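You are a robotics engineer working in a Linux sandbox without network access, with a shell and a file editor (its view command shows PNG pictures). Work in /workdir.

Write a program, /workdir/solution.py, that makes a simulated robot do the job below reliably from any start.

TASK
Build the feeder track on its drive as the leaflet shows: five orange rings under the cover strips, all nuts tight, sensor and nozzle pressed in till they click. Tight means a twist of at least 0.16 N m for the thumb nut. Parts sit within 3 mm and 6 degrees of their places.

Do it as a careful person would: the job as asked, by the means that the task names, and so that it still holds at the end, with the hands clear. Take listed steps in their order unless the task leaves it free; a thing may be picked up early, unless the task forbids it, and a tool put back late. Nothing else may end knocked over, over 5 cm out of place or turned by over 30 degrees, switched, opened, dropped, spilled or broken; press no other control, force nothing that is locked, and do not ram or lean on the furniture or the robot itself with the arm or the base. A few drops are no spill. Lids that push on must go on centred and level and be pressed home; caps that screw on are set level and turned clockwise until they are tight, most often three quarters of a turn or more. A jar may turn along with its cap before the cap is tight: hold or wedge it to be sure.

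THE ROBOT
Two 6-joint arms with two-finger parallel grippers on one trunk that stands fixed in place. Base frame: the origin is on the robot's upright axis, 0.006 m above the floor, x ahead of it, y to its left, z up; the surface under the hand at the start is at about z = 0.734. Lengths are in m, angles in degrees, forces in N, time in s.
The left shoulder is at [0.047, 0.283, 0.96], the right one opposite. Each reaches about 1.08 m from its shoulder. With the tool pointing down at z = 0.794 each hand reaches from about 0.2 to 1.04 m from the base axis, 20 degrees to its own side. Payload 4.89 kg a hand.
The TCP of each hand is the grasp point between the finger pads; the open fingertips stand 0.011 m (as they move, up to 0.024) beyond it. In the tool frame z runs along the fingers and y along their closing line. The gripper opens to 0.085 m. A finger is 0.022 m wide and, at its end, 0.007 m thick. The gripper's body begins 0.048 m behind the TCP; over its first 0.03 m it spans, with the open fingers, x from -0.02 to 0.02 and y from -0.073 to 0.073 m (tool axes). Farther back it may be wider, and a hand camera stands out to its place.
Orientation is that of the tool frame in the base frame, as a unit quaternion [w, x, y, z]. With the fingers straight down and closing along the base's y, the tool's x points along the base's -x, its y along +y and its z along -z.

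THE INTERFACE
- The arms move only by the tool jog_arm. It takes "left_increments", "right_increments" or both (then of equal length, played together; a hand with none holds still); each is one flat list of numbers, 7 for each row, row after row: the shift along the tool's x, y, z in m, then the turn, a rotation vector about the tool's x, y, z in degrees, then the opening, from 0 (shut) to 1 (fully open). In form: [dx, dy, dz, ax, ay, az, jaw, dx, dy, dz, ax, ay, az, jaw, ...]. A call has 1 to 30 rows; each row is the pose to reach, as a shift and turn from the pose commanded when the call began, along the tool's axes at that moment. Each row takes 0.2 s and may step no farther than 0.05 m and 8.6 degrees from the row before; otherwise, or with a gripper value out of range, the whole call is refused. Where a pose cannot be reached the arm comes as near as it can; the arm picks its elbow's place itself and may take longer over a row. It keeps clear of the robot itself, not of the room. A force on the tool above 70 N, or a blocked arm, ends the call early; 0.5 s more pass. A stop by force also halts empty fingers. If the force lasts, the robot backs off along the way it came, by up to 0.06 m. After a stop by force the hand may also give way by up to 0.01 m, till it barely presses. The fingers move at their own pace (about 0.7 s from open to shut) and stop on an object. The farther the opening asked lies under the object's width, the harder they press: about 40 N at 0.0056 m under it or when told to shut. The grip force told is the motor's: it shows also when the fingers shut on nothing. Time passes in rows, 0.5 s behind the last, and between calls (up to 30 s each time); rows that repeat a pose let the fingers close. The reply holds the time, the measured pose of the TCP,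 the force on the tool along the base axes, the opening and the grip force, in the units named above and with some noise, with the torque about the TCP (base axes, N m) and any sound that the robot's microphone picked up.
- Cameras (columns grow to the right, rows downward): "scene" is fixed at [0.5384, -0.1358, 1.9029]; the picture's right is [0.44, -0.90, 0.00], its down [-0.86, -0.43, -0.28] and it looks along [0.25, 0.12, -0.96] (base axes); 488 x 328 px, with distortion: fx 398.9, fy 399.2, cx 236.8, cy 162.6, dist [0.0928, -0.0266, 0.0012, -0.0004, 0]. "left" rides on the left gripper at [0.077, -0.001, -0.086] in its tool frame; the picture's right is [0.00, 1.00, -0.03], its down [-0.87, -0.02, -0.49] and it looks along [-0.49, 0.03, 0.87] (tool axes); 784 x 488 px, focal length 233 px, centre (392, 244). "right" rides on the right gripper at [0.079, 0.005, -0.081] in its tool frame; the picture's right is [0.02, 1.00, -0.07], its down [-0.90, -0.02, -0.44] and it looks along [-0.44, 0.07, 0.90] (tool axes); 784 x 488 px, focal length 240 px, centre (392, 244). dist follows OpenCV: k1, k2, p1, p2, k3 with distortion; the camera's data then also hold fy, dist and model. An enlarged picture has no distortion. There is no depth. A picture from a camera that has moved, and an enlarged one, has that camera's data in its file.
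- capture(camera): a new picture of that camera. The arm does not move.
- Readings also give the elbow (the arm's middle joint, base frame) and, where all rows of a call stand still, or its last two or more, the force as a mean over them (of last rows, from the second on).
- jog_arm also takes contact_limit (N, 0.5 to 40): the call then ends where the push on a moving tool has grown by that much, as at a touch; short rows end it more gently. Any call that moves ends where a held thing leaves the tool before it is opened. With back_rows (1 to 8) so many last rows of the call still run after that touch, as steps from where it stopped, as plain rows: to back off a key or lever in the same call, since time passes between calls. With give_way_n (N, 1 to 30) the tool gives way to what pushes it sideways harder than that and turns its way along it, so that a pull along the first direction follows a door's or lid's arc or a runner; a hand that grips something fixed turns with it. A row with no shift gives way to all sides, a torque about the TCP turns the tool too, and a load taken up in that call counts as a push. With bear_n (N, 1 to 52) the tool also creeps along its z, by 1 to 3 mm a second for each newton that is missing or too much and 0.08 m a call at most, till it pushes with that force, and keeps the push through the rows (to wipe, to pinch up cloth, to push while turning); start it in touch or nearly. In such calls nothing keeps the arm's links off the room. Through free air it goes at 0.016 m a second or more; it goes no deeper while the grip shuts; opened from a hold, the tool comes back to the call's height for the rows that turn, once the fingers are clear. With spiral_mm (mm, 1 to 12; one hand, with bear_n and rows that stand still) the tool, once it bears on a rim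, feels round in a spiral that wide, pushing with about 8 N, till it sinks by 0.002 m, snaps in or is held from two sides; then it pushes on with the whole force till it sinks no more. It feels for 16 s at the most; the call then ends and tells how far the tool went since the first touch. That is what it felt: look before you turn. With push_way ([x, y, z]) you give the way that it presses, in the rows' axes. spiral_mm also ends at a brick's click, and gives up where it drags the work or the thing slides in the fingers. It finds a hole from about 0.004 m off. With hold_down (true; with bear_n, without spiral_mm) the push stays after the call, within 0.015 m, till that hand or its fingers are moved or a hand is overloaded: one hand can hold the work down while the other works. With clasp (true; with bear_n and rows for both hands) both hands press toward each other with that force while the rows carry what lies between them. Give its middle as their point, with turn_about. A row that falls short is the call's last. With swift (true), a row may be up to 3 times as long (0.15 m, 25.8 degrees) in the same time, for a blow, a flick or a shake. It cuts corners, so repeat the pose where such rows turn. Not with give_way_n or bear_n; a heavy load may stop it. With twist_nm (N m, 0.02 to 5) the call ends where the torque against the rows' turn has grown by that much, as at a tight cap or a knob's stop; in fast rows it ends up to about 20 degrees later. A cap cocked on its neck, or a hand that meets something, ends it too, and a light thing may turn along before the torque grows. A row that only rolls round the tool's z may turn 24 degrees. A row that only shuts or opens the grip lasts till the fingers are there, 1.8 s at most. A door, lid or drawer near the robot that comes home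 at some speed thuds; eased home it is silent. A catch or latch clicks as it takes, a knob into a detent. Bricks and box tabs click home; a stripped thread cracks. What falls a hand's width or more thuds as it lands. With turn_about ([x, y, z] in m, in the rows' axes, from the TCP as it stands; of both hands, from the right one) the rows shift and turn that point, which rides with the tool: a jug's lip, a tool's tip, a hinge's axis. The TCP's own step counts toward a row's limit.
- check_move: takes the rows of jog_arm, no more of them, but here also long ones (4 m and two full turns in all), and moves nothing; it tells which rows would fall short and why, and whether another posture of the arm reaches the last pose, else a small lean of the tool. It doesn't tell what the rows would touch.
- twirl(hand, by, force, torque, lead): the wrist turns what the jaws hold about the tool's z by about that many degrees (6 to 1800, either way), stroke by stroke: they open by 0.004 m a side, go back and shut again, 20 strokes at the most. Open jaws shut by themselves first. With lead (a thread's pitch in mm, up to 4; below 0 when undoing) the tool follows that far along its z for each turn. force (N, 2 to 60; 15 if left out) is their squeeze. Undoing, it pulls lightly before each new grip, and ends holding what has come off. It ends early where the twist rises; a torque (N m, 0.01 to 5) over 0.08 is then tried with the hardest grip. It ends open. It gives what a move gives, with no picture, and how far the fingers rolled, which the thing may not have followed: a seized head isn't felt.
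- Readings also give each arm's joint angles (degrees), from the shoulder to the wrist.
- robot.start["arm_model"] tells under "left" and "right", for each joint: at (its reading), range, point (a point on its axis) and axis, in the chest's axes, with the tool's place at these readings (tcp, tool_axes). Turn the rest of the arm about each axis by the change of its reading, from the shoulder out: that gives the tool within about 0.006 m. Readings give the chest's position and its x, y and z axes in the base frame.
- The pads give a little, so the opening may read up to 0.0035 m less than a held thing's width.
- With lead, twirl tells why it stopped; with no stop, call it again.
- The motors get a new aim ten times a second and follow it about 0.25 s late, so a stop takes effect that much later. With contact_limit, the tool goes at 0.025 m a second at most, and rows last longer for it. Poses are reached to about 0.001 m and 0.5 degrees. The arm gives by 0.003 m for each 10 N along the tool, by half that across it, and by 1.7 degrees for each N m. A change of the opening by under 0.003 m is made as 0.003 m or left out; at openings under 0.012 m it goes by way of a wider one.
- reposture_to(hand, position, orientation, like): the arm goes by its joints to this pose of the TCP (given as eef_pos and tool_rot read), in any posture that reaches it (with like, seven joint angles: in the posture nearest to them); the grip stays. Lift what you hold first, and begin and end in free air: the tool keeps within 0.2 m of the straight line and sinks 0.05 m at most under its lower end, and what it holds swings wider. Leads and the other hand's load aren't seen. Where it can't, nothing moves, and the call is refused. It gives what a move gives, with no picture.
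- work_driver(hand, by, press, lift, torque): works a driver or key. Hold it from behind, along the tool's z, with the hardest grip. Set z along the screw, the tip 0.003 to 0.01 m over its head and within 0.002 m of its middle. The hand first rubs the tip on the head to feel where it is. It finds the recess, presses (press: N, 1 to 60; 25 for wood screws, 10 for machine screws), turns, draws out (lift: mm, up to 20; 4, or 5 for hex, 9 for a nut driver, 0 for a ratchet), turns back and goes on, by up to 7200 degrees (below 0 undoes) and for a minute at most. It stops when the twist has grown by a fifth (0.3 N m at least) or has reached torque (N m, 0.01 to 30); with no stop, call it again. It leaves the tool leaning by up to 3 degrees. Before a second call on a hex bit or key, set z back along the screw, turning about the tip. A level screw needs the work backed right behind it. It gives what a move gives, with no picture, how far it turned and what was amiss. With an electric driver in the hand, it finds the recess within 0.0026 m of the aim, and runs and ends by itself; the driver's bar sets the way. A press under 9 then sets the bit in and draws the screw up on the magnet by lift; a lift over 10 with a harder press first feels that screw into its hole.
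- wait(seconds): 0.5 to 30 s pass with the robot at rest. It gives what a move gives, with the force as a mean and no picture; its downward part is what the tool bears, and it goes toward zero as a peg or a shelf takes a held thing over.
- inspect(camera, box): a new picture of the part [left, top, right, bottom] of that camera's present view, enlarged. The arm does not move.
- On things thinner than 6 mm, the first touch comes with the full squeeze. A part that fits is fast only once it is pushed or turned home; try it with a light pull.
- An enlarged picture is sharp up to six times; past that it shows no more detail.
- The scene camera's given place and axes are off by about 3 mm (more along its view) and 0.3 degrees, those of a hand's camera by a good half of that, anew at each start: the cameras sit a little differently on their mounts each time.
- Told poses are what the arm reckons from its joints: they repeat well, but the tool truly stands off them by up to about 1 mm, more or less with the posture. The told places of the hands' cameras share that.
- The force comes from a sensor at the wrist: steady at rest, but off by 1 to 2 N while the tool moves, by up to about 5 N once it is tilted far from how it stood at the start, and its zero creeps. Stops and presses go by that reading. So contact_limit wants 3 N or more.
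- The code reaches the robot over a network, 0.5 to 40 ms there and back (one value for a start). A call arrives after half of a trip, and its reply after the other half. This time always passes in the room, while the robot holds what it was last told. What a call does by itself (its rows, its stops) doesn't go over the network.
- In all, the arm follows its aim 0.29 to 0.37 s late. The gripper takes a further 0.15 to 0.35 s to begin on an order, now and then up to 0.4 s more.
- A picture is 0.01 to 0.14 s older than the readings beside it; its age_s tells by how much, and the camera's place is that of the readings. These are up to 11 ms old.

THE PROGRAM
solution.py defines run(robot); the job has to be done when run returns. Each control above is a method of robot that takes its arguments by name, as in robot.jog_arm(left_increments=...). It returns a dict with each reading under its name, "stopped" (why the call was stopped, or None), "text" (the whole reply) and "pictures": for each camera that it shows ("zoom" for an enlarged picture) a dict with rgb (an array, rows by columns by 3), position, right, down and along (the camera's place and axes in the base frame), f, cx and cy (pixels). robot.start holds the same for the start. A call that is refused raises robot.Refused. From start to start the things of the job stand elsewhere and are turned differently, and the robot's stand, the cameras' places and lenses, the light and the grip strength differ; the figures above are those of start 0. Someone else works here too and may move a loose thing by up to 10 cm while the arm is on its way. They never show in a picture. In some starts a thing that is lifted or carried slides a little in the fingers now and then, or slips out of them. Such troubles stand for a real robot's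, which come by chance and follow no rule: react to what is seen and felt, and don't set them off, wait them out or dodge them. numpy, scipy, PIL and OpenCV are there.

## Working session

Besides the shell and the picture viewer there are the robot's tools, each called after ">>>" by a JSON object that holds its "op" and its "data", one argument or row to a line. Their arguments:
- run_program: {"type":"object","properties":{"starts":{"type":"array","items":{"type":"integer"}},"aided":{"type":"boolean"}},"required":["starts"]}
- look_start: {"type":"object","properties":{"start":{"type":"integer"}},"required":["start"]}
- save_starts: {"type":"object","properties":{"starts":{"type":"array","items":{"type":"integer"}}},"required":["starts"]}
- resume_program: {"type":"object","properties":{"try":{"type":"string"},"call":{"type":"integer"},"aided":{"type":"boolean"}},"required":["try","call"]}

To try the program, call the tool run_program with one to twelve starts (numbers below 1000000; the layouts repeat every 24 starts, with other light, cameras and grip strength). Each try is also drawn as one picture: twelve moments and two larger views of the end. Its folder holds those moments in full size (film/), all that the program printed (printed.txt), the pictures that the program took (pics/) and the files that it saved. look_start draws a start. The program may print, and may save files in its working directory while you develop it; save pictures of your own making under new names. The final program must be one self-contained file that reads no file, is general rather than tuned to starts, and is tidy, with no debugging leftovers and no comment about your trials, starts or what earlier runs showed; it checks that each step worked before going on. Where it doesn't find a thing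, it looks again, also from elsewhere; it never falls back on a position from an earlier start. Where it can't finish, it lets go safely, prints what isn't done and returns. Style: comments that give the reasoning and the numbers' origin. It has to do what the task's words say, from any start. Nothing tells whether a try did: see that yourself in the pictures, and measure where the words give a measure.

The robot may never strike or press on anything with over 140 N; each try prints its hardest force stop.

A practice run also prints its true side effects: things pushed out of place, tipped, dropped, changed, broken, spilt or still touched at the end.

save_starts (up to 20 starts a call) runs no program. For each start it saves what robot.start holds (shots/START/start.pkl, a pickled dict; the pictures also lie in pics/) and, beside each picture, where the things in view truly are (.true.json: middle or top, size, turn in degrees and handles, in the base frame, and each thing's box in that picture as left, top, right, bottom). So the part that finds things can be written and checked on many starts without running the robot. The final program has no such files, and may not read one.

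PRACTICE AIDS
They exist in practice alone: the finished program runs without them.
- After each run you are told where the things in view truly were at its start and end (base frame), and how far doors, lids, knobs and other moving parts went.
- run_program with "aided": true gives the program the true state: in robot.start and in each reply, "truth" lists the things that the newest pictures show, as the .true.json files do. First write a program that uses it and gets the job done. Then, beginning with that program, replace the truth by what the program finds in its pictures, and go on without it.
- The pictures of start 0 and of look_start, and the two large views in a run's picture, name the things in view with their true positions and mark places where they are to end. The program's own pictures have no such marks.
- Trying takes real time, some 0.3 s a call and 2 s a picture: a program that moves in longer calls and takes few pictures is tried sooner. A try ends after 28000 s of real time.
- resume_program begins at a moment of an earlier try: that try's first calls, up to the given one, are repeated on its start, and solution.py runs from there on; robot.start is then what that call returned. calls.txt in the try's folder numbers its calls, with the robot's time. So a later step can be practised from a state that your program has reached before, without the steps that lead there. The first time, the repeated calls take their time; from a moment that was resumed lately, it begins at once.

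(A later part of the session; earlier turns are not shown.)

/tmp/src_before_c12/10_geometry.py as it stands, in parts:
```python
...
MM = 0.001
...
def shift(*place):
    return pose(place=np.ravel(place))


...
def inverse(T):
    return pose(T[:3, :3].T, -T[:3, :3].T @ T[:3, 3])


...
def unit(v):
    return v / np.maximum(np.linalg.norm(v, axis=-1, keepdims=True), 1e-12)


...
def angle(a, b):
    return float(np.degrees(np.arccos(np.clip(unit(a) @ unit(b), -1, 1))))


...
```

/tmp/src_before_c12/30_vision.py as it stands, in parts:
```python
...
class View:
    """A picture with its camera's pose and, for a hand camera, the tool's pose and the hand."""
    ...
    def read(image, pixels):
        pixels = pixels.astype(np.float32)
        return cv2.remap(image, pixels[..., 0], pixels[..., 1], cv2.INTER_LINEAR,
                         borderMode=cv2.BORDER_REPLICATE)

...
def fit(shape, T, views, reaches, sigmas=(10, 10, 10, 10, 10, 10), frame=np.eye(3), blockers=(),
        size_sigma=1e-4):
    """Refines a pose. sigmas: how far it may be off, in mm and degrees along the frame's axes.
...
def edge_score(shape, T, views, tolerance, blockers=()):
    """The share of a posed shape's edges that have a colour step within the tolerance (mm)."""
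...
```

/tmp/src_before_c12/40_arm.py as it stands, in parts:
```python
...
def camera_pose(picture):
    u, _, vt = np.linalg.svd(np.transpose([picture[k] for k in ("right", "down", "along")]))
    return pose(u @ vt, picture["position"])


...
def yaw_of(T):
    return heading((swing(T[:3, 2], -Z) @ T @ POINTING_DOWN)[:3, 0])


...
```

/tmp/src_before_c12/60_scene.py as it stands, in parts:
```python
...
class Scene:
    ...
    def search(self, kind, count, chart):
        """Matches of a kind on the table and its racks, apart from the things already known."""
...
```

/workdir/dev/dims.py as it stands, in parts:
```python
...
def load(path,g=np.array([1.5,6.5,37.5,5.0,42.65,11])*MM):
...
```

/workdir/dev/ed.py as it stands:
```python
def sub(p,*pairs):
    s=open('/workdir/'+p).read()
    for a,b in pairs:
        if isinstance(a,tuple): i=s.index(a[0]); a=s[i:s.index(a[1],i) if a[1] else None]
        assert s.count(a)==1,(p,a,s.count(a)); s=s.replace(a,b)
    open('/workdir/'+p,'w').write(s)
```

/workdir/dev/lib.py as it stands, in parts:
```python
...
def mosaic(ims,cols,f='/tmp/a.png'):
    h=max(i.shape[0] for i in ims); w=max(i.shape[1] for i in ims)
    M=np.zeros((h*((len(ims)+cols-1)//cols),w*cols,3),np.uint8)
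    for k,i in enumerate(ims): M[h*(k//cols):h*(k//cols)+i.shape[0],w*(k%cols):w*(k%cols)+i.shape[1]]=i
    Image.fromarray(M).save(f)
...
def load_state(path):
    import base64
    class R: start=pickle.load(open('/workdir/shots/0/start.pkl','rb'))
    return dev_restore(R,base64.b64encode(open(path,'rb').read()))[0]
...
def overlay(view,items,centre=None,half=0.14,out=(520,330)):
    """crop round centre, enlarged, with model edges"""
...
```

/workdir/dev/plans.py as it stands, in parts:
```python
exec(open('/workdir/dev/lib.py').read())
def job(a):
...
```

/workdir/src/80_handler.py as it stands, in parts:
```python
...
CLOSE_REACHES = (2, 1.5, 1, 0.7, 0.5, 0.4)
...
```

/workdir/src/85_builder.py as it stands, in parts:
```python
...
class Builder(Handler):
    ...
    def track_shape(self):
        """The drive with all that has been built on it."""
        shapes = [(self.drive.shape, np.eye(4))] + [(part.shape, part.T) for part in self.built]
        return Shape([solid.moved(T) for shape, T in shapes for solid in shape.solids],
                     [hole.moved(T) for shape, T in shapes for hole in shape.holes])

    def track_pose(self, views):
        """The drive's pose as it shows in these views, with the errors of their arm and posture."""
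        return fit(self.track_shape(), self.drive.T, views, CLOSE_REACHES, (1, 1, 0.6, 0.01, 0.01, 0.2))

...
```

>>> {"op": "run_program", "data": {
  "starts": [96,97,98,101,103,105,106,108]
}}

```text
start 96: the program ran to its end; ended at 1837 s after 858 calls; force stops 1, the hardest at 70 N; side effects: none; picture: runs/043_start96/film.png
truly, at the start (base frame, m): track bed middle [0.96, 0.258, 0.752], turned -88.0 degrees; guide rail middle [0.886, 0.256, 0.753], turned -88.0 degrees; cover strip middle [0.789, 0.252, 0.757], turned -88.0 degrees; guide rail middle [0.838, 0.254, 0.753], turned -88.0 degrees; cover strip middle [0.649, 0.276, 0.742], turned -113.0 degrees; stop block middle [0.771, -0.056, 0.747], turned 13.0 degrees; air block middle [0.925, -0.053, 0.747], turned 100.0 degrees; trial ring middle [0.837, -0.163, 0.752], turned -94.0 degrees; trial ring middle [0.834, -0.212, 0.752], turned -94.0 degrees; trial ring middle [0.831, -0.262, 0.752], turned -94.0 degrees; trial ring middle [0.828, -0.312, 0.752], turned -94.0 degrees; trial ring middle [0.825, -0.362, 0.752], turned -94.0 degrees; queue sensor middle [0.79, -0.458, 0.741], turned -179.0 degrees; blast nozzle middle [0.628, -0.247, 0.741], turned -134.0 degrees; thumb nut middle [0.685, 0.121, 0.741], turned -43.0 degrees; thumb nut middle [0.63, -0.17, 0.741], turned 157.0 degrees
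truly, at the end (base frame, m): track bed middle [0.832, 0.023, 0.81], turned 89.0 degrees; guide rail middle [0.81, 0.023, 0.817], turned 89.0 degrees; cover strip middle [0.851, 0.023, 0.83], turned 89.0 degrees; guide rail middle [0.853, 0.023, 0.817], turned 89.0 degrees; cover strip middle [0.812, 0.023, 0.83], turned -91.0 degrees; stop block middle [0.831, -0.064, 0.82], turned -91.0 degrees; air block middle [0.833, 0.11, 0.82], turned 89.0 degrees; trial ring middle [0.831, -0.039, 0.817], turned -89.0 degrees; trial ring middle [0.831, -0.008, 0.817], turned 174.0 degrees; trial ring middle [0.832, 0.023, 0.817], turned -89.0 degrees; trial ring middle [0.832, 0.053, 0.817], turned -105.0 degrees; trial ring middle [0.833, 0.085, 0.817], turned 159.0 degrees; queue sensor middle [0.831, -0.064, 0.841], turned 28.0 degrees; blast nozzle middle [0.833, 0.11, 0.839], turned 59.0 degrees; thumb nut middle [0.853, 0.069, 0.832], turned -136.0 degrees; thumb nut middle [0.81, 0.069, 0.832], turned -56.0 degrees
ring 4: no hand can get at the ring
cover strip 2: the part has been moved
cover strip 2: the part was not where it had been
The feeder track is built.

start 97: the program ran to its end; ended at 1817 s after 844 calls; force stops 0; side effects: none; picture: runs/043_start97/film.png
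truly, at the start (base frame, m): track bed middle [0.888, 0.224, 0.753], turned -106.0 degrees; guide rail middle [0.815, 0.231, 0.754], turned -103.0 degrees; cover strip middle [0.68, 0.066, 0.743], turned -163.0 degrees; guide rail middle [0.744, 0.223, 0.754], turned -77.0 degrees; cover strip middle [0.6, 0.273, 0.745], turned -120.0 degrees; stop block middle [0.709, -0.266, 0.749], turned 140.0 degrees; air block middle [0.821, -0.383, 0.749], turned 35.0 degrees; trial ring middle [0.785, -0.245, 0.752], turned 88.0 degrees; trial ring middle [0.784, -0.293, 0.752], turned 71.0 degrees; trial ring middle [0.777, -0.344, 0.752], turned -92.0 degrees; trial ring middle [0.771, -0.39, 0.752], turned 78.0 degrees; trial ring middle [0.766, -0.436, 0.752], turned -78.0 degrees; queue sensor middle [0.946, -0.061, 0.742], turned -48.0 degrees; blast nozzle middle [0.67, -0.211, 0.742], turned 96.0 degrees; thumb nut middle [0.916, -0.153, 0.742], turned -147.0 degrees; thumb nut middle [0.966, -0.335, 0.742], turned 32.0 degrees
truly, at the end (base frame, m): track bed middle [0.808, -0.037, 0.814], turned 87.0 degrees; guide rail middle [0.83, -0.038, 0.822], turned 87.0 degrees; cover strip middle [0.828, -0.038, 0.835], turned 87.0 degrees; guide rail middle [0.785, -0.035, 0.822], turned 87.0 degrees; cover strip middle [0.787, -0.036, 0.835], turned -93.0 degrees; stop block middle [0.803, -0.128, 0.824], turned 87.0 degrees; air block middle [0.813, 0.055, 0.824], turned 87.0 degrees; trial ring middle [0.805, -0.101, 0.821], turned 86.0 degrees; trial ring middle [0.806, -0.069, 0.821], turned 68.0 degrees; trial ring middle [0.807, -0.037, 0.821], turned -93.0 degrees; trial ring middle [0.81, -0.005, 0.821], turned 76.0 degrees; trial ring middle [0.811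, 0.027, 0.821], turned -83.0 degrees; queue sensor middle [0.803, -0.128, 0.846], turned 37.0 degrees; blast nozzle middle [0.813, 0.055, 0.844], turned 105.0 degrees; thumb nut middle [0.827, -0.087, 0.837], turned 125.0 degrees; thumb nut middle [0.782, -0.084, 0.837], turned -53.0 degrees
nozzle: a part slipped out of the fingers
The feeder track is built.

start 98: the program ran to its end; ended at 1915 s after 894 calls; force stops 0; side effects: none; picture: runs/043_start98/film.png
truly, at the start (base frame, m): track bed middle [0.814, 0.281, 0.75], turned 95.0 degrees; guide rail middle [0.751, 0.3, 0.75], turned 91.0 degrees; cover strip middle [0.621, 0.361, 0.751], turned 124.0 degrees; guide rail middle [0.709, 0.315, 0.75], turned 95.0 degrees; cover strip middle [0.655, 0.037, 0.741], turned 103.0 degrees; stop block middle [0.756, -0.168, 0.747], turned -75.0 degrees; air block middle [1.015, -0.341, 0.747], turned -143.0 degrees; trial ring middle [0.793, -0.252, 0.749], turned -75.0 degrees; trial ring middle [0.806, -0.299, 0.749], turned 105.0 degrees; trial ring middle [0.818, -0.345, 0.749], turned 105.0 degrees; trial ring middle [0.839, -0.388, 0.749], turned 118.0 degrees; trial ring middle [0.844, -0.438, 0.749], turned 105.0 degrees; queue sensor middle [0.761, -0.466, 0.74], turned 176.0 degrees; blast nozzle middle [0.899, -0.4, 0.74], turned 164.0 degrees; thumb nut middle [0.981, -0.094, 0.74], turned -158.0 degrees; thumb nut middle [0.71, -0.457, 0.74], turned -52.0 degrees
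truly, at the end (base frame, m): track bed middle [0.836, -0.016, 0.819], turned -85.0 degrees; guide rail middle [0.861, -0.013, 0.828], turned 95.0 degrees; cover strip middle [0.814, -0.017, 0.842], turned -85.0 degrees; guide rail middle [0.811, -0.018, 0.828], turned -85.0 degrees; cover strip middle [0.859, -0.014, 0.842], turned 94.0 degrees; stop block middle [0.846, -0.116, 0.83], turned -85.0 degrees; air block middle [0.827, 0.084, 0.83], turned -85.0 degrees; trial ring middle [0.842, -0.087, 0.827], turned -70.0 degrees; trial ring middle [0.839, -0.052, 0.827], turned 110.0 degrees; trial ring middle [0.836, -0.016, 0.827], turned 105.0 degrees; trial ring middle [0.833, 0.019, 0.827], turned 131.0 degrees; trial ring middle [0.83, 0.054, 0.827], turned 110.0 degrees; queue sensor middle [0.846, -0.116, 0.855], turned 35.0 degrees; blast nozzle middle [0.827, 0.084, 0.852], turned 54.0 degrees; thumb nut middle [0.865, -0.067, 0.845], turned 147.0 degrees; thumb nut middle [0.807, 0.036, 0.845], turned -89.0 degrees
rail 2: a part slipped out of the fingers
The feeder track is built.

start 101: the program ran to its end; ended at 1982 s after 911 calls; force stops 0; side effects: none; picture: runs/043_start101/film.png
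truly, at the start (base frame, m): track bed middle [0.874, 0.381, 0.766], turned 107.0 degrees; guide rail middle [0.808, 0.373, 0.767], turned -69.0 degrees; cover strip middle [0.702, 0.355, 0.771], turned -69.0 degrees; guide rail middle [0.757, 0.362, 0.767], turned 98.0 degrees; cover strip middle [0.662, 0.277, 0.769], turned -33.0 degrees; stop block middle [0.693, -0.039, 0.762], turned 171.0 degrees; air block middle [0.857, -0.153, 0.762], turned -19.0 degrees; trial ring middle [0.785, -0.176, 0.765], turned -78.0 degrees; trial ring middle [0.773, -0.227, 0.765], turned -70.0 degrees; trial ring middle [0.771, -0.278, 0.765], turned -95.0 degrees; trial ring middle [0.772, -0.331, 0.765], turned 103.0 degrees; trial ring middle [0.771, -0.384, 0.765], turned 111.0 degrees; queue sensor middle [0.988, -0.061, 0.756], turned 57.0 degrees; blast nozzle middle [0.696, -0.202, 0.756], turned 3.0 degrees; thumb nut middle [0.842, -0.319, 0.756], turned 50.0 degrees; thumb nut middle [0.977, -0.271, 0.756], turned -94.0 degrees
truly, at the end (base frame, m): track bed middle [0.824, 0.046, 0.825], turned -91.0 degrees; guide rail middle [0.802, 0.046, 0.833], turned 89.0 degrees; cover strip middle [0.804, 0.045, 0.846], turned -91.0 degrees; guide rail middle [0.845, 0.045, 0.833], turned -91.0 degrees; cover strip middle [0.843, 0.045, 0.846], turned 89.0 degrees; stop block middle [0.822, -0.042, 0.835], turned -91.0 degrees; air block middle [0.825, 0.134, 0.835], turned -91.0 degrees; trial ring middle [0.822, -0.017, 0.832], turned -82.0 degrees; trial ring middle [0.823, 0.014, 0.832], turned -71.0 degrees; trial ring middle [0.823, 0.045, 0.832], turned -92.0 degrees; trial ring middle [0.825, 0.108, 0.832], turned -70.0 degrees; trial ring middle [0.824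, 0.076, 0.832], turned 110.0 degrees; queue sensor middle [0.822, -0.042, 0.857], turned 29.0 degrees; blast nozzle middle [0.825, 0.134, 0.855], turned 69.0 degrees; thumb nut middle [0.803, 0.092, 0.848], turned 69.0 degrees; thumb nut middle [0.846, 0.092, 0.848], turned 5.0 degrees
ring 4: the fingers did not get hold of the part
thumb nut 1: the part is fast but not in its place
The feeder track is built.

start 103: the program ran to its end; ended at 1758 s after 859 calls; force stops 0; side effects: none; picture: runs/043_start103/film.png
truly, at the start (base frame, m): track bed middle [0.961, 0.266, 0.757], turned 99.0 degrees; guide rail middle [0.88, 0.262, 0.758], turned 83.0 degrees; cover strip middle [0.761, 0.026, 0.748], turned 77.0 degrees; guide rail middle [0.812, 0.279, 0.758], turned 73.0 degrees; cover strip middle [0.75, 0.358, 0.757], turned 112.0 degrees; stop block middle [0.845, -0.555, 0.754], turned 96.0 degrees; air block middle [0.764, -0.12, 0.754], turned -33.0 degrees; trial ring middle [0.858, -0.241, 0.757], turned 90.0 degrees; trial ring middle [0.854, -0.287, 0.757], turned 107.0 degrees; trial ring middle [0.846, -0.336, 0.757], turned 80.0 degrees; trial ring middle [0.841, -0.391, 0.757], turned 75.0 degrees; trial ring middle [0.84, -0.436, 0.757], turned 90.0 degrees; queue sensor middle [0.961, -0.047, 0.747], turned 60.0 degrees; blast nozzle middle [0.656, -0.175, 0.747], turned 98.0 degrees; thumb nut middle [0.722, -0.417, 0.748], turned 49.0 degrees; thumb nut middle [0.779, -0.344, 0.748], turned -26.0 degrees
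truly, at the end (base frame, m): track bed middle [0.843, -0.065, 0.817], turned 92.0 degrees; guide rail middle [0.865, -0.064, 0.825], turned 92.0 degrees; cover strip middle [0.863, -0.064, 0.837], turned 92.0 degrees; guide rail middle [0.821, -0.066, 0.825], turned -88.0 degrees; cover strip middle [0.824, -0.066, 0.837], turned -88.0 degrees; stop block middle [0.847, -0.153, 0.827], turned 92.0 degrees; air block middle [0.84, 0.023, 0.827], turned 92.0 degrees; trial ring middle [0.845, -0.128, 0.824], turned 92.0 degrees; trial ring middle [0.844, -0.097, 0.824], turned 108.0 degrees; trial ring middle [0.843, -0.066, 0.824], turned 84.0 degrees; trial ring middle [0.843, -0.035, 0.824], turned 78.0 degrees; trial ring middle [0.841, -0.003, 0.824], turned 92.0 degrees; queue sensor middle [0.847, -0.153, 0.848], turned 32.0 degrees; blast nozzle middle [0.84, 0.023, 0.846], turned 42.0 degrees; thumb nut middle [0.863, -0.017, 0.84], turned 74.0 degrees; thumb nut middle [0.867, -0.111, 0.84], turned 124.0 degrees
thumb nut 1: the part has been moved
thumb nut 4: the part was not where it had been
The feeder track is built.

start 105: the program ran to its end; ended at 3558 s after 1589 calls; force stops 0; side effects: none; picture: runs/043_start105/film.png
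truly, at the start (base frame, m): track bed middle [0.902, 0.236, 0.754], turned 66.0 degrees; guide rail middle [0.832, 0.234, 0.754], turned 71.0 degrees; cover strip middle [0.718, 0.071, 0.745], turned 5.0 degrees; guide rail middle [0.783, 0.241, 0.754], turned -98.0 degrees; cover strip middle [0.743, 0.264, 0.759], turned -108.0 degrees; stop block middle [0.746, -0.467, 0.751], turned 138.0 degrees; air block middle [0.629, -0.2, 0.751], turned 18.0 degrees; trial ring middle [0.845, -0.255, 0.752], turned 80.0 degrees; trial ring middle [0.836, -0.303, 0.752], turned 80.0 degrees; trial ring middle [0.837, -0.353, 0.752], turned 94.0 degrees; trial ring middle [0.819, -0.4, 0.752], turned 80.0 degrees; trial ring middle [0.802, -0.446, 0.752], turned 87.0 degrees; queue sensor middle [0.678, -0.168, 0.744], turned -175.0 degrees; blast nozzle middle [0.71, -0.382, 0.744], turned -65.0 degrees; thumb nut middle [0.961, 0.003, 0.744], turned 158.0 degrees; thumb nut middle [0.968, -0.11, 0.744], turned 38.0 degrees
truly, at the end (base frame, m): track bed middle [0.849, -0.029, 0.821], turned -96.0 degrees; guide rail middle [0.874, -0.031, 0.83], turned 84.0 degrees; cover strip middle [0.872, -0.03, 0.844], turned 84.0 degrees; guide rail middle [0.825, -0.026, 0.83], turned 84.0 degrees; cover strip middle [0.828, -0.026, 0.844], turned -96.0 degrees; stop block middle [0.838, -0.127, 0.833], turned -96.0 degrees; air block middle [0.86, 0.07, 0.833], turned 84.0 degrees; trial ring middle [0.842, -0.099, 0.829], turned 76.0 degrees; trial ring middle [0.845, -0.064, 0.829], turned 75.0 degrees; trial ring middle [0.849, -0.028, 0.829], turned 80.0 degrees; trial ring middle [0.854, 0.006, 0.829], turned 75.0 degrees; trial ring middle [0.857, 0.04, 0.829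], turned 153.0 degrees; queue sensor middle [0.838, -0.127, 0.857], turned 26.0 degrees; blast nozzle middle [0.86, 0.07, 0.855], turned 63.0 degrees; thumb nut middle [0.831, 0.027, 0.847], turned 157.0 degrees; thumb nut middle [0.868, -0.083, 0.847], turned 68.0 degrees
ring 1: no hand can get at the part
ring 2: no hand can get at the part
ring 5: no hand can get at the part
ring 5: no hand can get at the part
ring 5: no hand can get at the part
thumb nut 2: the part was not where it had been
thumb nut 2: the part is fast but not in its place
thumb nut 2: the part is fast but not in its place
thumb nut 1: the part is fast but not in its place
thumb nut 2: the part is fast but not in its place
thumb nut 1: the part is fast but not in its place
The feeder track is built.

start 106: the program ran to its end; ended at 2029 s after 953 calls; force stops 0; side effects: none; picture: runs/043_start106/film.png
truly, at the start (base frame, m): track bed middle [0.93, 0.378, 0.754], turned -91.0 degrees; guide rail middle [0.872, 0.388, 0.754], turned 88.0 degrees; cover strip middle [0.663, 0.242, 0.749], turned 75.0 degrees; guide rail middle [0.808, 0.407, 0.754], turned 88.0 degrees; cover strip middle [0.737, 0.257, 0.75], turned -86.0 degrees; stop block middle [0.743, 0.129, 0.752], turned -34.0 degrees; air block middle [1.02, 0.166, 0.752], turned -88.0 degrees; trial ring middle [0.879, -0.051, 0.753], turned 94.0 degrees; trial ring middle [0.864, -0.099, 0.753], turned 93.0 degrees; trial ring middle [0.881, -0.155, 0.753], turned 96.0 degrees; trial ring middle [0.877, -0.215, 0.753], turned 165.0 degrees; trial ring middle [0.879, -0.265, 0.753], turned 92.0 degrees; queue sensor middle [0.712, -0.204, 0.745], turned 146.0 degrees; blast nozzle middle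 [0.718, -0.327, 0.744], turned -41.0 degrees; thumb nut middle [0.805, 0.028, 0.745], turned 21.0 degrees; thumb nut middle [0.665, 0.043, 0.745], turned -99.0 degrees
truly, at the end (base frame, m): track bed middle [0.858, 0.126, 0.824], turned -85.0 degrees; guide rail middle [0.883, 0.128, 0.833], turned -85.0 degrees; cover strip middle [0.836, 0.124, 0.847], turned -85.0 degrees; guide rail middle [0.833, 0.124, 0.833], turned -85.0 degrees; cover strip middle [0.881, 0.128, 0.847], turned 95.0 degrees; stop block middle [0.867, 0.026, 0.836], turned 95.0 degrees; air block middle [0.849, 0.227, 0.836], turned -85.0 degrees; trial ring middle [0.864, 0.056, 0.832], turned 66.0 degrees; trial ring middle [0.861, 0.091, 0.832], turned 37.0 degrees; trial ring middle [0.858, 0.127, 0.832], turned 97.0 degrees; trial ring middle [0.855, 0.162, 0.832], turned 167.0 degrees; trial ring middle [0.852, 0.197, 0.832], turned 95.0 degrees; queue sensor middle [0.867, 0.026, 0.86], turned 56.0 degrees; blast nozzle middle [0.849, 0.227, 0.858], turned 106.0 degrees; thumb nut middle [0.888, 0.075, 0.85], turned 23.0 degrees; thumb nut middle [0.878, 0.182, 0.85], turned -112.0 degrees
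stop block: a part slipped out of the fingers
cover strip 2: the part was not where it had been
The feeder track is built.

start 108: the program ran to its end; ended at 1886 s after 914 calls; force stops 0; side effects: none; picture: runs/043_start108/film.png
truly, at the start (base frame, m): track bed middle [0.934, 0.032, 0.763], turned 71.0 degrees; guide rail middle [0.857, 0.065, 0.764], turned 86.0 degrees; cover strip middle [0.616, -0.174, 0.755], turned 80.0 degrees; guide rail middle [0.815, 0.073, 0.764], turned 81.0 degrees; cover strip middle [0.701, -0.215, 0.755], turned -143.0 degrees; stop block middle [0.855, -0.677, 0.761], turned -45.0 degrees; air block middle [0.954, -0.315, 0.761], turned 40.0 degrees; trial ring middle [0.752, -0.395, 0.764], turned -138.0 degrees; trial ring middle [0.738, -0.437, 0.764], turned 83.0 degrees; trial ring middle [0.732, -0.488, 0.764], turned 128.0 degrees; trial ring middle [0.733, -0.548, 0.764], turned -57.0 degrees; trial ring middle [0.726, -0.609, 0.764], turned -164.0 degrees; queue sensor middle [0.718, -0.719, 0.754], turned 72.0 degrees; blast nozzle middle [0.814, -0.42, 0.754], turned 163.0 degrees; thumb nut middle [0.587, -0.476, 0.754], turned 81.0 degrees; thumb nut middle [0.683, -0.418, 0.754], turned -136.0 degrees
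truly, at the end (base frame, m): track bed middle [0.831, -0.216, 0.828], turned -97.0 degrees; guide rail middle [0.854, -0.219, 0.836], turned -98.0 degrees; cover strip middle [0.81, -0.213, 0.85], turned -98.0 degrees; guide rail middle [0.808, -0.213, 0.836], turned 83.0 degrees; cover strip middle [0.852, -0.22, 0.85], turned 82.0 degrees; stop block middle [0.819, -0.31, 0.839], turned 82.0 degrees; air block middle [0.843, -0.123, 0.839], turned 82.0 degrees; trial ring middle [0.822, -0.283, 0.835], turned -144.0 degrees; trial ring middle [0.826, -0.25, 0.835], turned 78.0 degrees; trial ring middle [0.831, -0.217, 0.835], turned 118.0 degrees; trial ring middle [0.836, -0.184, 0.835], turned -61.0 degrees; trial ring middle [0.84, -0.151, 0.835], turned -169.0 degrees; queue sensor middle [0.819, -0.31, 0.862], turned 42.0 degrees; blast nozzle middle [0.843, -0.123, 0.86], turned 43.0 degrees; thumb nut middle [0.801, -0.263, 0.852], turned -159.0 degrees; thumb nut middle [0.861, -0.17, 0.852], turned -23.0 degrees
The feeder track is built.
```

```bash
cd /workdir; grep -n "force" runs/043_start96/replies.txt | grep -v "contact_force: [^;]*; [a-z]*_moment: [^;]*; [a-z]*_grip_width: [^;]*; [a-z]*_finger_force: [^;]*\(; [a-z]* joints allow[^;]*\)\?$" | grep -i "above\|over\|70" | grep -v "push on\|grew" | cut -c1-60 | head -5; grep -o "stopped[^;]*" runs/043_start96/replies.txt | sed 's/row [0-9]*//' | sort | uniq -c; grep "TROUBLE\|eased\|flat" runs/043_start96/log.txt; echo; awk '/step 12 thumb nut 1/{f=1} /step 13/{f=0} f' runs/043_start101/log.txt | grep  "misfit\|exam\|proof\|after" | cut -c1-130; echo;  awk '/step 12 thumb nut 1/{f=1} f' runs/043_start105/log.txt | grep  "misfit\|TROUB\|proof\|check thumb nut [12]" | cut -c1-130 | head -40
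```

```text
50:86 jog_arm {'contact_limit': 6} | time: 229.2; left_eef_p
51:87 jog_arm {'contact_limit': 6} | time: 230.7; left_eef_p
52:88 jog_arm {} | time: 232.2; left_eef_pos: [0.8316, 0.022
69:113 jog_arm {} | time: 275.8; left_eef_pos: [0.8533, 0.02
86:138 jog_arm {} | time: 318.4; left_eef_pos: [0.8102, 0.02
     15 stopped in  (left hand): the force on the tool changed by as much as was asked
      1 stopped in  (left hand): the force on the tool passed its limit at 70 N (the readings are from after the stop)
      3 stopped in  (left hand): the torque grew by the amount asked
      1 stopped in  (right hand): it sank and bears again, or is held from two sides
     23 stopped in  (right hand): the force on the tool changed by as much as was asked
      1 stopped in  (right hand): the torque grew by the amount asked
[342 855s] flat 30.3183 [ 1.5 -1.2  7.1]
[355 875s] TROUBLE no hand can get at the ring
[436 1077s] TROUBLE the part has been moved
[449 1099s] TROUBLE the part was not where it had been

[446 1050s] examine nut [0.8524] [ 0.4 -1.1 -2. ] tilt 1.2 
[475 1096s] examine nut [0.8745] [-0.   0.4  0.7] tilt 1.2 
[475 1096s] misfit 1.0871 6.7037 0.0
[508 1212s]   proof True 0.584 -0.2
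[509 1242s]   after 0.14 None
[517 1257s] examine nut [0.8444] [-0.1  1.1  2.1] tilt 1.1 
[517 1257s] misfit 1.0583 2.0478 0.0
[524 1269s] examine nut [0.8604] [ 0.  -0.   0.3] tilt 1.7 
[524 1270s] misfit 1.0628 2.3864 0.0
[533 1329s]   proof True 2.4981 -0.2
[534 1357s]   after 0.1 None
[542 1372s] examine nut [0.874] [-0.2  1.   2.1] tilt 1.2 
[542 1373s] misfit 0.9705 1.9191 0.0
[550 1385s] examine air [0.8775] [1.  2.  1.3] tilt 0.5 
[550 1386s] misfit 1.4469 1.0746 0.0839
[554 1391s] examine stop [0.9002] [0.8 1.9 1.1] tilt 0.5 
[554 1392s] misfit 1.5054 1.2766 0.1636

[963 1956s] misfit 0.8548 6.6723 0.0
[996 2075s]   proof True 0.8805 -0.24
[1005 2120s] misfit 0.4018 1.0442 0.0
[1013 2133s] misfit 0.7579 1.5584 1.11
[1025 2153s] TROUBLE the part was not where it had been
[1053 2194s] misfit 1.2277 6.1705 0.0
[1110 2406s]   proof True 1.0381 -0.25
[1117 2467s] misfit 1.1775 1.8784 0.0
[1121 2474s]   check thumb nut 1 0.9649 1.1012 1.809 1.7307
[1127 2486s] misfit 0.3344 1.622 1.03
[1131 2491s] misfit 1.2846 2.5189 0.2008
[1154 2537s] misfit 0.2623 0.959 0.1159
[1159 2545s] misfit 0.3369 0.7549 0.0
[1165 2557s] misfit 1.3875 1.0175 0.7436
[1195 2600s] misfit 0.7878 5.3409 0.0
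[1228 2711s]   proof True 1.9376 -0.29
[1235 2753s] misfit 0.6009 0.7034 0.0
[1239 2759s]   check thumb nut 2 0.9531 1.1347 0.8415 1.2897
[1239 2760s]   check thumb nut 1 0.9678 0.6478 0.4627 1.7419
[1267 2798s] misfit 1.1583 6.1031 0.0
[1300 2910s]   proof True 0.6331 -0.23
[1307 2950s] misfit 0.9407 1.8254 0.0
[1311 2956s]   check thumb nut 2 0.9612 0.7806 1.6425 0.5022
[1311 2956s]   check thumb nut 1 0.9463 0.8822 1.5058 1.127
[1316 2966s] misfit 1.2516 2.447 0.0
[1316 2966s] TROUBLE the part is fast but not in its place
[1323 2977s] misfit 1.1807 2.4053 0.0
[1340 3095s]   proof True 0.5224 -0.27
[1347 3134s] misfit 1.1736 2.4405 0.0
[1347 3134s] TROUBLE the part is fast but not in its place
[1352 3140s] misfit 1.2693 2.0618 0.0
[1361 3210s]   proof True 0.5759 -0.2
[1368 3251s] misfit 1.4349 1.5614 0.0
[1372 3258s] misfit 1.5723 2.1073 0.0
[1372 3258s] TROUBLE the part is fast but not in its place
[1379 3270s] misfit 1.0258 2.6145 0.0
[1393 3371s]   proof True 0.95 -0.24
[1402 3414s] misfit 0.3964 1.1979 0.0
[1408 3426s] misfit 1.3323 0.7493 0.5647
[1414 3437s] misfit 0.4947 1.178 0.0
```

```bash
cd /workdir; sed -n 1,60p dev/lib.py | cut -c1-220; ls runs/043_start105/pics | tail -4; ls runs/043_start105/pics | wc -l; sed -n 1312,1317p runs/043_start105/calls.txt | cut -c1-200; grep -h " track " runs/043_start105/log.txt | cut -c1-100 | tail -8
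```

```text
import os; os.environ["OMP_NUM_THREADS"]=os.environ["OPENBLAS_NUM_THREADS"]="1"
import glob,pickle,json,sys,os,time
for f in sorted(glob.glob('/workdir/src/*.py')): exec(compile(open(f).read(),f,'exec'))
exec(open('/workdir/dev/devhooks.py').read())
LOG=[]
def log(*a): LOG.append(' '.join(str(_f(x)) for x in a))
from PIL import Image
def campose(p):
    R=np.array([p['right'],p['down'],p['along']]).T; u,_,v=np.linalg.svd(R); return pose(u@v,p['position'])
def toolpose(d,side):
    q=d[side+'_tool_rot']; return pose(Rotation.from_quat([*q[1:],q[0]]).as_matrix(),d[side+'_eef_pos'])
def mosaic(ims,cols,f='/tmp/a.png'):
    h=max(i.shape[0] for i in ims); w=max(i.shape[1] for i in ims)
    M=np.zeros((h*((len(ims)+cols-1)//cols),w*cols,3),np.uint8)
    for k,i in enumerate(ims): M[h*(k//cols):h*(k//cols)+i.shape[0],w*(k%cols):w*(k%cols)+i.shape[1]]=i
    Image.fromarray(M).save(f)
def dots(im,px,col=(255,0,255),r=1):
    for u in px: cv2.circle(im,(int(round(u[0]*16)),int(round(u[1]*16))),int(r*16),col,-1,cv2.LINE_AA,4)
    return im
def truth_of(s):
    seen={}
    for c in ['scene','left','right']:
        for t in json.load(open(f'/workdir/shots/{s}/pics/000_{c}.true.json'))['things']:
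            seen[(t['name'],tuple(t['centre']))]=t
    return [seen[k] for k in sorted(seen)]
class FH:
    def __init__(s,side,grey=None): s.side=side; s.grey=grey; s.opening=0.085
def load_views(run):
    H={}
    return [View(p,c,t,H.setdefault(side,FH(side,g))) for p,c,t,side,g in pickle.load(open(f'/workdir/runs/{run}/views.pkl','rb'))]
def load_state(path):
    import base64
    class R: start=pickle.load(open('/workdir/shots/0/start.pkl','rb'))
    return dev_restore(R,base64.b64encode(open(path,'rb').read()))[0]
KN={'track bed':'bed','guide rail':'rail','cover strip':'strip','stop block':'stop','air block':'air','trial ring':'ring','queue sensor':'sensor','blast nozzle':'nozzle','thumb nut':'nut'}
def true_things(s):
    tr=truth_of(s); S=[t for t in tr if t['name']=='track bed'][0]['size'][0]/0.23; out=[]
    for t in tr:
        k=KN[t['name']]; sh=kit_shape(k,S)
        out.append((k,sh,shift(t['centre'])@turn(Z,t['yaw'])@turn(X,t['tilt'] if t['tilt']>20 else 0)@shift(-sh.middle),t))
    return S,out
def overlay(view,items,centre=None,half=0.14,out=(520,330)):
    """crop round centre, enlarged, with model edges"""
    if centre is None: lo=np.zeros(2); k=out[0]/784
    else:
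        c=view.project(np.asarray(centre)); r=half/view.pixel_size(np.asarray(centre)); k=out[0]/(2*r); lo=c-np.array(out)/2/k
    im=cv2.warpAffine(view.rgb,np.array([[k,0,-lo[0]*k],[0,k,-lo[1]*k]]),out,flags=cv2.INTER_CUBIC)
    for n,(sh,T) in enumerate(items):
        dots(im,(edges_in(view,sh,T)[1]-lo)*k,[(255,0,255),(0,255,0),(0,255,255),(255,255,0)][n%4],0.7)
    return im
def pmap(job,args):
    from multiprocessing import Pool
    cv2.setNumThreads(1)
    with Pool(2) as p:
        for l in p.imap(job,args): yield l
ALL=[s+k for s in range(12) for k in (0,24)]
996_zoom.json
996_zoom.png
998_zoom.json
998_zoom.png
862
1312 2801.6 s jog_arm
1313 2801.6 s inspect
1314 2808.5 s jog_arm
1315 2810.6 s jog_arm
1316 2810.6 s inspect
1317 2813.5 s jog_arm
[921 1885s] track 0.7813 [0.16 0.02 1.23][0.   0.   0.08]
[951 1939s] track 0.7415 [-0.13  0.44  1.68][ 0.   -0.   -0.09]
[1041 2177s] track 0.4484 [-0.07  0.25 -0.1 ][ 0.   -0.    0.12]
[1142 2511s] track 0.8119 [ 0.21 -0.06  1.31][ 0.   -0.    0.16]
[1182 2584s] track 0.7157 [-0.22  0.32  0.95][-0.   -0.    0.01]
[1254 2782s] track 0.6467 [-0.17  0.48  0.95][-0.    0.    0.03]
[1431 3482s] track 0.8563 [0.32 0.66 0.81][0.   0.   0.58]
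[1555 3976s] track 0.9247 [0.95 0.1  0.83][-0.   -0.    0.04]
```

```bash
cd /workdir; cat runs/043_start105/pics/1316_zoom.json | head -c 600; echo; cat >> dev/lib.py <<'E'
def pic_view(run,n,sc):
    """the View of a saved zoom picture, with the state's hand calibration"""
    import re
    p=json.load(open(f'/workdir/runs/{run}/pics/{n:03d}_zoom.json')); p['rgb']=np.array(Image.open(f'/workdir/runs/{run}/pics/{n:03d}_zoom.png').convert('RGB'))
    last=[l for l in open(f'/workdir/runs/{run}/replies.txt') if int(l.split()[0])<n][-1]
    hand=sc.hands[0 if 'left_eef_pos' in last else 1]; hand.opening=float(re.search(r'grip_width: ([0-9.]+)',last).group(1))
    tool=camera_pose(p)@inverse(hand.told_mount); return View(p,tool@hand.mount,tool,hand)
E
cat > /tmp/d2.py <<'E'
exec(open('/workdir/dev/lib.py').read())
run='043_start105'; sc=load_state(f'runs/{run}/state_1311.pkl')
vs=[pic_view(run,n,sc) for n in (1313,1316)]
nut=[t for t in sc.loose if t.kind=='nut'][0]
print(vs[0].hand.side, [np.round(unit(nut.middle-v.eye),2) for v in vs], [round(yaw_of(v.tool)) for v in vs], angle(*[nut.middle-v.eye for v in vs]))
sh=sc.track_shape()
for name,V in (('both',vs),('a',vs[:1]),('b',vs[1:])):
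    for r,sg in ((CLOSE_REACHES,(1,1,.6,.01,.01,.2)),((4,3,3)+CLOSE_REACHES,(3,3,3,.01,.01,.5))):
        T=fit(sh,sc.drive.T,V,r,sg); print(name,np.round((T-sc.drive.T)[:3,3]/MM,2),round(edge_score(sh,T,V,.5),2))
N=fit(nut.shape,nut.T,vs,(4,3,3)+CLOSE_REACHES,(3,3,3,1,1,1)); print('nut',np.round((N-nut.T)[:3,3]/MM,2),edge_score(nut.shape,N,vs,.5))
T=fit(sh,shift((N-nut.T)[:3,3])@sc.drive.T,vs,CLOSE_REACHES,(1,1,.6,.01,.01,.2)); print('from nut',np.round((T-sc.drive.T)[:3,3]/MM,2),round(edge_score(sh,T,vs,.5),2))
mosaic([overlay(v,[(sh,sc.track_pose(vs)),(nut.shape,N)],out=(700,436)) for v in vs],2)
E
python3 /tmp/d2.py
```

```text
cat: runs/043_start105/pics/1316_zoom.json: No such file or directory
Traceback (most recent call last):
  File "/tmp/d2.py", line 3, in <module>
    vs=[pic_view(run,n,sc) for n in (1313,1316)]
        ~~~~~~~~^^^^^^^^^^
  File "<string>", line 60, in pic_view
FileNotFoundError: [Errno 2] No such file or directory: '/workdir/runs/043_start105/pics/1313_zoom.json'
```

View /tmp/a.png

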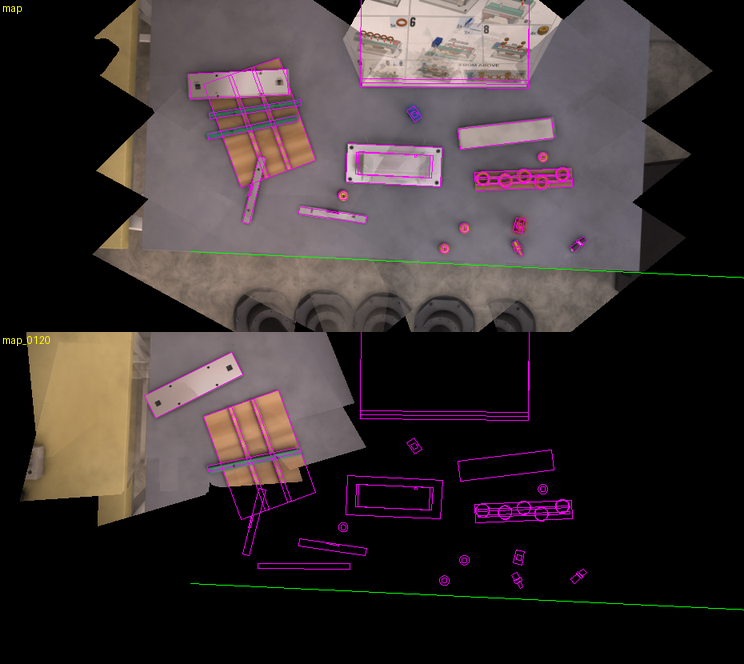

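```bash
cd /workdir; ls runs/043_start105/pics | grep "^13[01]" | grep json | tr '\n' ' '; grep -c "def pic_view" dev/lib.py; cat runs/043_start105/pics/998_zoom.json | tr -d ' \n' | head -c 500
```

```text
1301_zoom.json 1303_zoom.json 1305_zoom.json 1308_zoom.json 130_zoom.json 1310_zoom.json 1312_zoom.json 1319_zoom.json 1
{"position":[0.9068,-0.0323,0.9171],"right":[0.8777,0.4352,0.2006],"down":[0.2899,-0.8157,0.5007],"along":[0.3815,-0.3813,-0.8421],"f":1498.0,"cx":508.7,"cy":276.9,"age_s":0.02}
```

```bash
cd /workdir; python3 - <<'E'
import glob,os
calls=[int(l.split()[0]) for l in open('runs/043_start105/calls.txt') if 'inspect' in l]
pics=sorted(int(os.path.basename(f).split('_')[0]) for f in glob.glob('runs/043_start105/pics/*_zoom.json'))
print(len(calls),len(pics),calls[:5],pics[:5],calls[-3:],pics[-3:])
exec(open('/workdir/dev/ed.py').read())
sub('dev/lib.py',("""    p=json.load(open(f'/workdir/runs/{run}/pics/{n:03d}_zoom.json')); p['rgb']=np.array(Image.open(f'/workdir/runs/{run}/pics/{n:03d}_zoom.png').convert('RGB'))
""","""    calls=[int(l.split()[0]) for l in open(f'/workdir/runs/{run}/calls.txt') if 'inspect' in l]
    f=sorted(glob.glob(f'/workdir/runs/{run}/pics/*_zoom.json'),key=lambda f:int(os.path.basename(f).split('_')[0]))[calls.index(n)]
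    p=json.load(open(f)); p['rgb']=np.array(Image.open(f[:-4]+'png').convert('RGB'))
"""))
E
rm -f /tmp/a.png; python3 /tmp/d2.py
```

```text
428 428 [4, 5, 6, 9, 10] [5, 6, 7, 11, 12] [1583, 1585, 1587] [1655, 1657, 1659]
left [array([ 0.08, -0.48, -0.87]), array([ 0.34,  0.35, -0.87])] [-150, 120] 51.73115738347547
both [0.02 0.25 0.87] 0.58
both [-0.3   0.29  3.31] 0.69
a [ 0.07 -0.05  0.28] 0.53
a [-0.16 -0.85  1.34] 0.66
b [0.06 0.41 0.48] 0.61
b [0.28 0.51 2.59] 0.7
nut [-0.93  1.23  3.29] 0.8719318891010547
from nut [-0.37  0.82  3.38] 0.64
```

```bash
cd /workdir; sed -n 184,266p src/30_vision.py; grep -n "def resized" -A14 src/50_survey.py; grep -B3 "TROUBLE no hand" runs/043_start105/log.txt | grep "exam\|TROUB" | cut -c1-120;  grep "examine ring" runs/043_start105/log.txt | cut -c1-120 | head -8; grep -B5 "TROUBLE the fingers did not" runs/043_start101/log.txt | cut -c1-140; dev/lg 043_start96 328 372 | cut -c1-140 | grep -v "check\|found"
```

```text
def nearest_steps(view, pixels, normals, reach):
    """For each edge point the offset to the likeliest colour step, and how clear that is (0..1)."""
    n = int(np.ceil(reach)) + 1
    strength = view.contrast(pixels, normals, n)
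    before, here, after = strength[:, :-2], strength[:, 1:-1], strength[:, 2:]
    offsets = np.arange(-n + 1, n)
    peaks = (here >= before) & (here > after) & (here > FAINT_EDGE) & (before > 0) & (after > 0)
    merit = peaks * np.sqrt(here) * np.exp(-(offsets / reach) ** 2)
    rows, best = np.arange(len(pixels)), merit.argmax(1)
    a, b, c = before[rows, best], here[rows, best], after[rows, best]
    offset = offsets[best] + 0.5 * (a - c) / np.minimum(a - 2 * b + c, -1e-6) * peaks[rows, best]
    return offset, peaks[rows, best] * np.minimum(b / CLEAR_EDGE, 1)


def settle_edges(edges_of, views, x, sigmas, reaches):
    """Gauss-Newton on the distances between model edges and colour steps, searching ever nearer.

    edges_of(view, x) gives pixels, normals and the pixels' change along the normals with x.
    x starts from and is held to its given value by sigmas."""
    start, prior = x.copy(), 1 / np.square(sigmas)
    for reach in reaches:
        matrix, right = np.diag(prior), prior * (start - x)
        for view in views:
            pixels, normals, slopes, pixel = edges_of(view, x)
            if len(pixels) < 3:
                continue
            span = max(reach * MM / pixel, 1.5)
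            offsets, weights = nearest_steps(view, pixels, normals, span)
            # Neighbouring points share their errors, so each counts as good to 0.4 mm only.
            weights = weights / (1 + (2 * offsets / span) ** 2) ** 2 / (1 + (0.4 * MM / pixel) ** 2)
            matrix += slopes.T @ (slopes * weights[:, None])
            right += slopes.T @ (offsets * weights)
        x = x + np.linalg.solve(matrix, right)
    return x


def pad_edges():
    """Edges of the open pads (22 x 37.5 mm: 1.5 mm of rubber on 5 mm of metal), tool frame."""
    points, directions = [], []
    y, z = 42.65, 11.0
    lines = [((11, y + 1.5, z - 35), (11, y + 1.5, z - 6)),
             ((11, y + 6.5, z - 35), (11, y + 6.5, z - 12)),
             ((11, y + 2, z - 37.5), (11, y + 6, z - 37.5)),
             ((-6, y, z), (6, y, z)),
             ((-11, y, z - 35), (-11, y, z - 6))]
    for (a, b), side in itertools.product(lines, (-1, 1)):
        line = np.linspace(a, b, 20) * [MM, side * MM, MM]
        points.append(line)
        directions.append(np.tile(unit(line[-1] - line[0]), (20, 1)))
    return np.vstack(points), np.vstack(directions)


def true_mount(pictures, told):
    """A hand camera is told up to 4 mm off; its own fingers in the pictures show where it sits."""
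    points, directions = pad_edges()

    def mount(x):
        return told @ shift(x[:3] * MM) @ rotation_by(x[3:])

    def edges_of(view, x):
        def seen(x, points):
            view.camera = mount(x)
            return view.project(points)
        pixels = seen(x, points)
        normals = unit((seen(x, points + 1e-5 * directions) - pixels)[:, ::-1] * [1, -1])
        slopes = [((seen(x + d, points) - pixels) * normals).sum(1) / 1e-3 for d in 1e-3 * np.eye(6)]
        return pixels, normals, np.transpose(slopes), 0.11 / view.f

    # The pads' edges lie close together, so a coarse search over the camera's place comes first.
    views = [View(picture, told) for picture in pictures]
    trials = np.mgrid[-6:6.1:0.5, -6:7.1:0.5, -11:11.1:1].reshape(3, -1).T
    local = apply(inverse(told), points) - trials[:, None] * MM
    merit = 0
    for view in views:
        normals = edges_of(view, np.zeros(6))[1]
        pixels = view.f * local[..., :2] / local[..., 2:] + view.centre
        soft = cv2.GaussianBlur(view.tone.mean(-1), (0, 0), 2.5)
        slope = sum(view.read(slopes, pixels) * n for slopes, n in zip(np.gradient(soft)[::-1], normals.T))
        merit = merit + np.minimum(np.abs(slope), 4).sum(1)
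    x = settle_edges(edges_of, views, np.r_[trials[np.argmax(merit)], 0, 0, 0],
                     [2, 2, 3, 0.15, 0.15, 0.15], (1, 0.8, 0.6, 0.4, 0.3, 0.3))
    return mount(x)

147:def resized(thing, views, reaches, sigmas, size_sigma, others=()):
148-    """The thing with its pose and its size fitted."""
149-    T = fit(thing.shape, thing.T, views, reaches, sigmas, blockers=others, size_sigma=size_sigma)
150-    grown = np.linalg.norm(T[:3, 0])
151-    return Thing(thing.kind, round(thing.scale * grown, 4), pose(T[:3, :3] / grown, T[:3, 3]))
152-
153-
154-def trimmed(rack, views):
155-    """The rack with each end moved to where it clearly shows: its length varies apart from its width."""
156-    def moved(end, by):
157-        return Thing(rack.kind, rack.scale, rack.T @ shift(end * by / 2), rack.stretch * (1 + by / rack.shape.size[0]))
158-
159-    def merit(end, by):
160-        other = moved(end, by)
161-        return edge_score(other.shape, other.T, near, 1) - 0.7 * abs(by)
[483 1065s] examine ring [0.9137] [-0.3  1.1  3.3] tilt 0.5 
[492 1080s] TROUBLE no hand can get at the part
[703 1496s] examine ring [0.9438] [-0.6  0.1  3. ] tilt 0.3 
[712 1518s] TROUBLE no hand can get at the part
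[744 1579s] examine ring [0.9132] [-1.  -0.9  2.3] tilt 0.8 
[753 1593s] TROUBLE no hand can get at the part
[773 1632s] examine ring [0.9089] [-0.5 -0.3  2.4] tilt 0.9 
[782 1646s] TROUBLE no hand can get at the part
[811 1696s] TROUBLE no hand can get at the part
[266 659s] examine ring [0.9188] [ 0.4 -0.2 -2.6] tilt 0.2 
[290 712s] examine ring [0.9141] [0.  0.8 1.6] tilt 0.4 
[302 728s] examine ring [0.8953] [ 0.3 -0.1 -1.2] tilt 0.6 
[326 776s] examine ring [0.9267] [-0.5  0.3  1.9] tilt 0.8 
[338 792s] examine ring [0.9086] [0.4 0.4 0.5] tilt 0.4 
[361 843s] examine ring [0.909] [-0.4  1.7  2.1] tilt 0.7 
[377 865s] examine ring [0.9018] [ 0.2 -0.1  1.6] tilt 0.7 
[399 902s] examine ring [0.6708, 0.6708, 0.8715] [-0.4 -0.   5.5] tilt 13.1 
[269 701s] === step 7 ring 4
[273 706s] examine ring [0.9084] [ 1.  -0.7 -0.4] tilt 0.3 
[273 706s] plan right True 10.3454 3.0 3.0028
[275 709s] hover 0.851 
[278 713s] gripped 0.0005 0.0 0.0298 [-0.5 -0.1  6.3] [-0.49 -0.09 -3.09][ 0.32  0.25 -0.16]
[278 713s] TROUBLE the fingers did not get hold of the part
328  rubbed 0.5168 [0.3 -0.4 0.6] [0.1 0.5 3.2]
328  lowered 0.5168 [-0.44 -0.28] [0.1 0.5 3.2]
330  === step 8 ring 5
335  examine ring [0.718, 0.7089, 0.896] [-1. 0.4 3.5] tilt 12.8
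335  misfit 0.6309 3.1527 12.7937
341  touch [0.3933 0.2346 -0.5105] 0
342  flat 30.3183 [1.5 -1.2 7.1]
343  === step 8 ring 5
347  examine ring [0.938] [0.6 0.6 0.1] tilt 0.1
347  misfit 1.2211 0.2839 0.0
351  === step 7 ring 4
355  examine ring [0.9114] [-1.7 -1. 1.1] tilt 0.5
355  misfit 1.8523 0.3586 0.0
355  TROUBLE no hand can get at the ring
356  === step 7 ring 4
360  examine ring [0.9268] [0.6 -0.2 -0.5] tilt 0.3
360  misfit 1.602 0.0553 0.0
360  === step 9 air block
361  ARRIVAL [0.0023, 0.2807]
365  examine air [0.8594] [-0.2 -0.5 -0.1] tilt 0.0
365  plan right True 40.5704 30.0 30.0006
367  hover 0.8043
372  gripped 0.0004 0.0297 0.0293 [0.7 0. 0.1] [0.52 0.19 0.13][0.13 -0.02 -0.3 ]
```

```bash
cd /workdir; n=$(grep "passed its limit" runs/043_start96/replies.txt | cut -d' ' -f1); echo $n; dev/rp 043_start96 $((n-5)) $((n+3)) | cut -c1-250; dev/lg 043_start96 $((n-14)) $((n+8)) | cut -c1-140
```

```text
804
799 {'contact_limit': 4} | 1716.3; left: [0.8332,0.1114,0.8899]; q: [-0.003,0.11,0.994,0.001]; F: [0.3,0.3,0.5]; M: [-0.03,0.03,0.03]; w: 0.0; g: 37.5; stopped in row 5: changed by as much as was asked
800 {'contact_limit': 4} | 1717.5; left: [0.8325,0.1117,0.8898]; q: [-0.001,0.11,0.994,0.001]; F: [0.1,-0.2,1.1]; M: [0.0,0.01,0.02]; w: 0.0; g: 38.1; stopped in row 3: changed by as much as was asked
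801 {'bear_n': 12,} | 1719.4; left: [0.8333,0.1114,0.889]; q: [0.002,0.11,0.994,0.001]; F: [0.1,0.5,11.3]; M: [-0.03,0.05,0.01]; w: 0.0; g: 38.3
802 {'bear_n': 20,} | 1721.2; left: [0.8334,0.1114,0.8855]; q: [0.003,0.11,0.994,0.0]; F: [-0.3,1.1,20.4]; M: [-0.02,0.08,0.02]; w: 0.0; g: 37.9
803 {'bear_n': 28,} | 1723.1; left: [0.8341,0.111,0.8841]; q: [0.005,0.11,0.994,0.001]; F: [-1.8,1.7,28.3]; M: [-0.01,0.06,0.02]; w: 0.0; g: 38.2
804 {'bear_n': 36,} | 1724.4; left: [0.8334,0.1115,0.8807]; q: [0.004,0.11,0.994,0.0]; F: [0.0,0.3,3.0]; M: [-0.02,0.1,0.02]; w: 0.0; g: 37.8; heard: snap; stopped in row 5: passed its limit at 70 N (the readings are from after th
805 {} | 1725.9; left: [0.8341,0.1113,0.9039]; q: [0.004,0.11,0.994,0.0]; F: [0.0,0.0,-0.7]; M: [-0.01,0.0,0.0]; w: 0.0; g: 36.7
806 {} | 1727.7; left: [0.8884,0.1654,0.8939]; q: [0.0,0.11,0.994,0.001]; F: [0.1,-0.1,-0.1]; M: [-0.02,-0.01,0.01]; w: 0.0; g: 36.7
791  === step 16 nozzle
795  examine nozzle [0.7452] [0. 0.2 -0.1] tilt 1.0
795  misfit 0.6842 9.1537 0.0
800  touch [0.222 0.7893 -0.18 ] 0
801  press 12 [0.1 0.5 11.3]
802  press 20 [-0.3 1.1 20.4]
803  press 28 [-1.8 1.7 28.3]
804  HEARD snap
804  press 36 [0. 0.3 3. ]
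805  === step 16 nozzle
809  examine nozzle [0.6647, 0.6647, 0.6644] [0.9 -0.6 0.2] tilt 0.3
809  misfit 0.3428 -0.033 0.0
```

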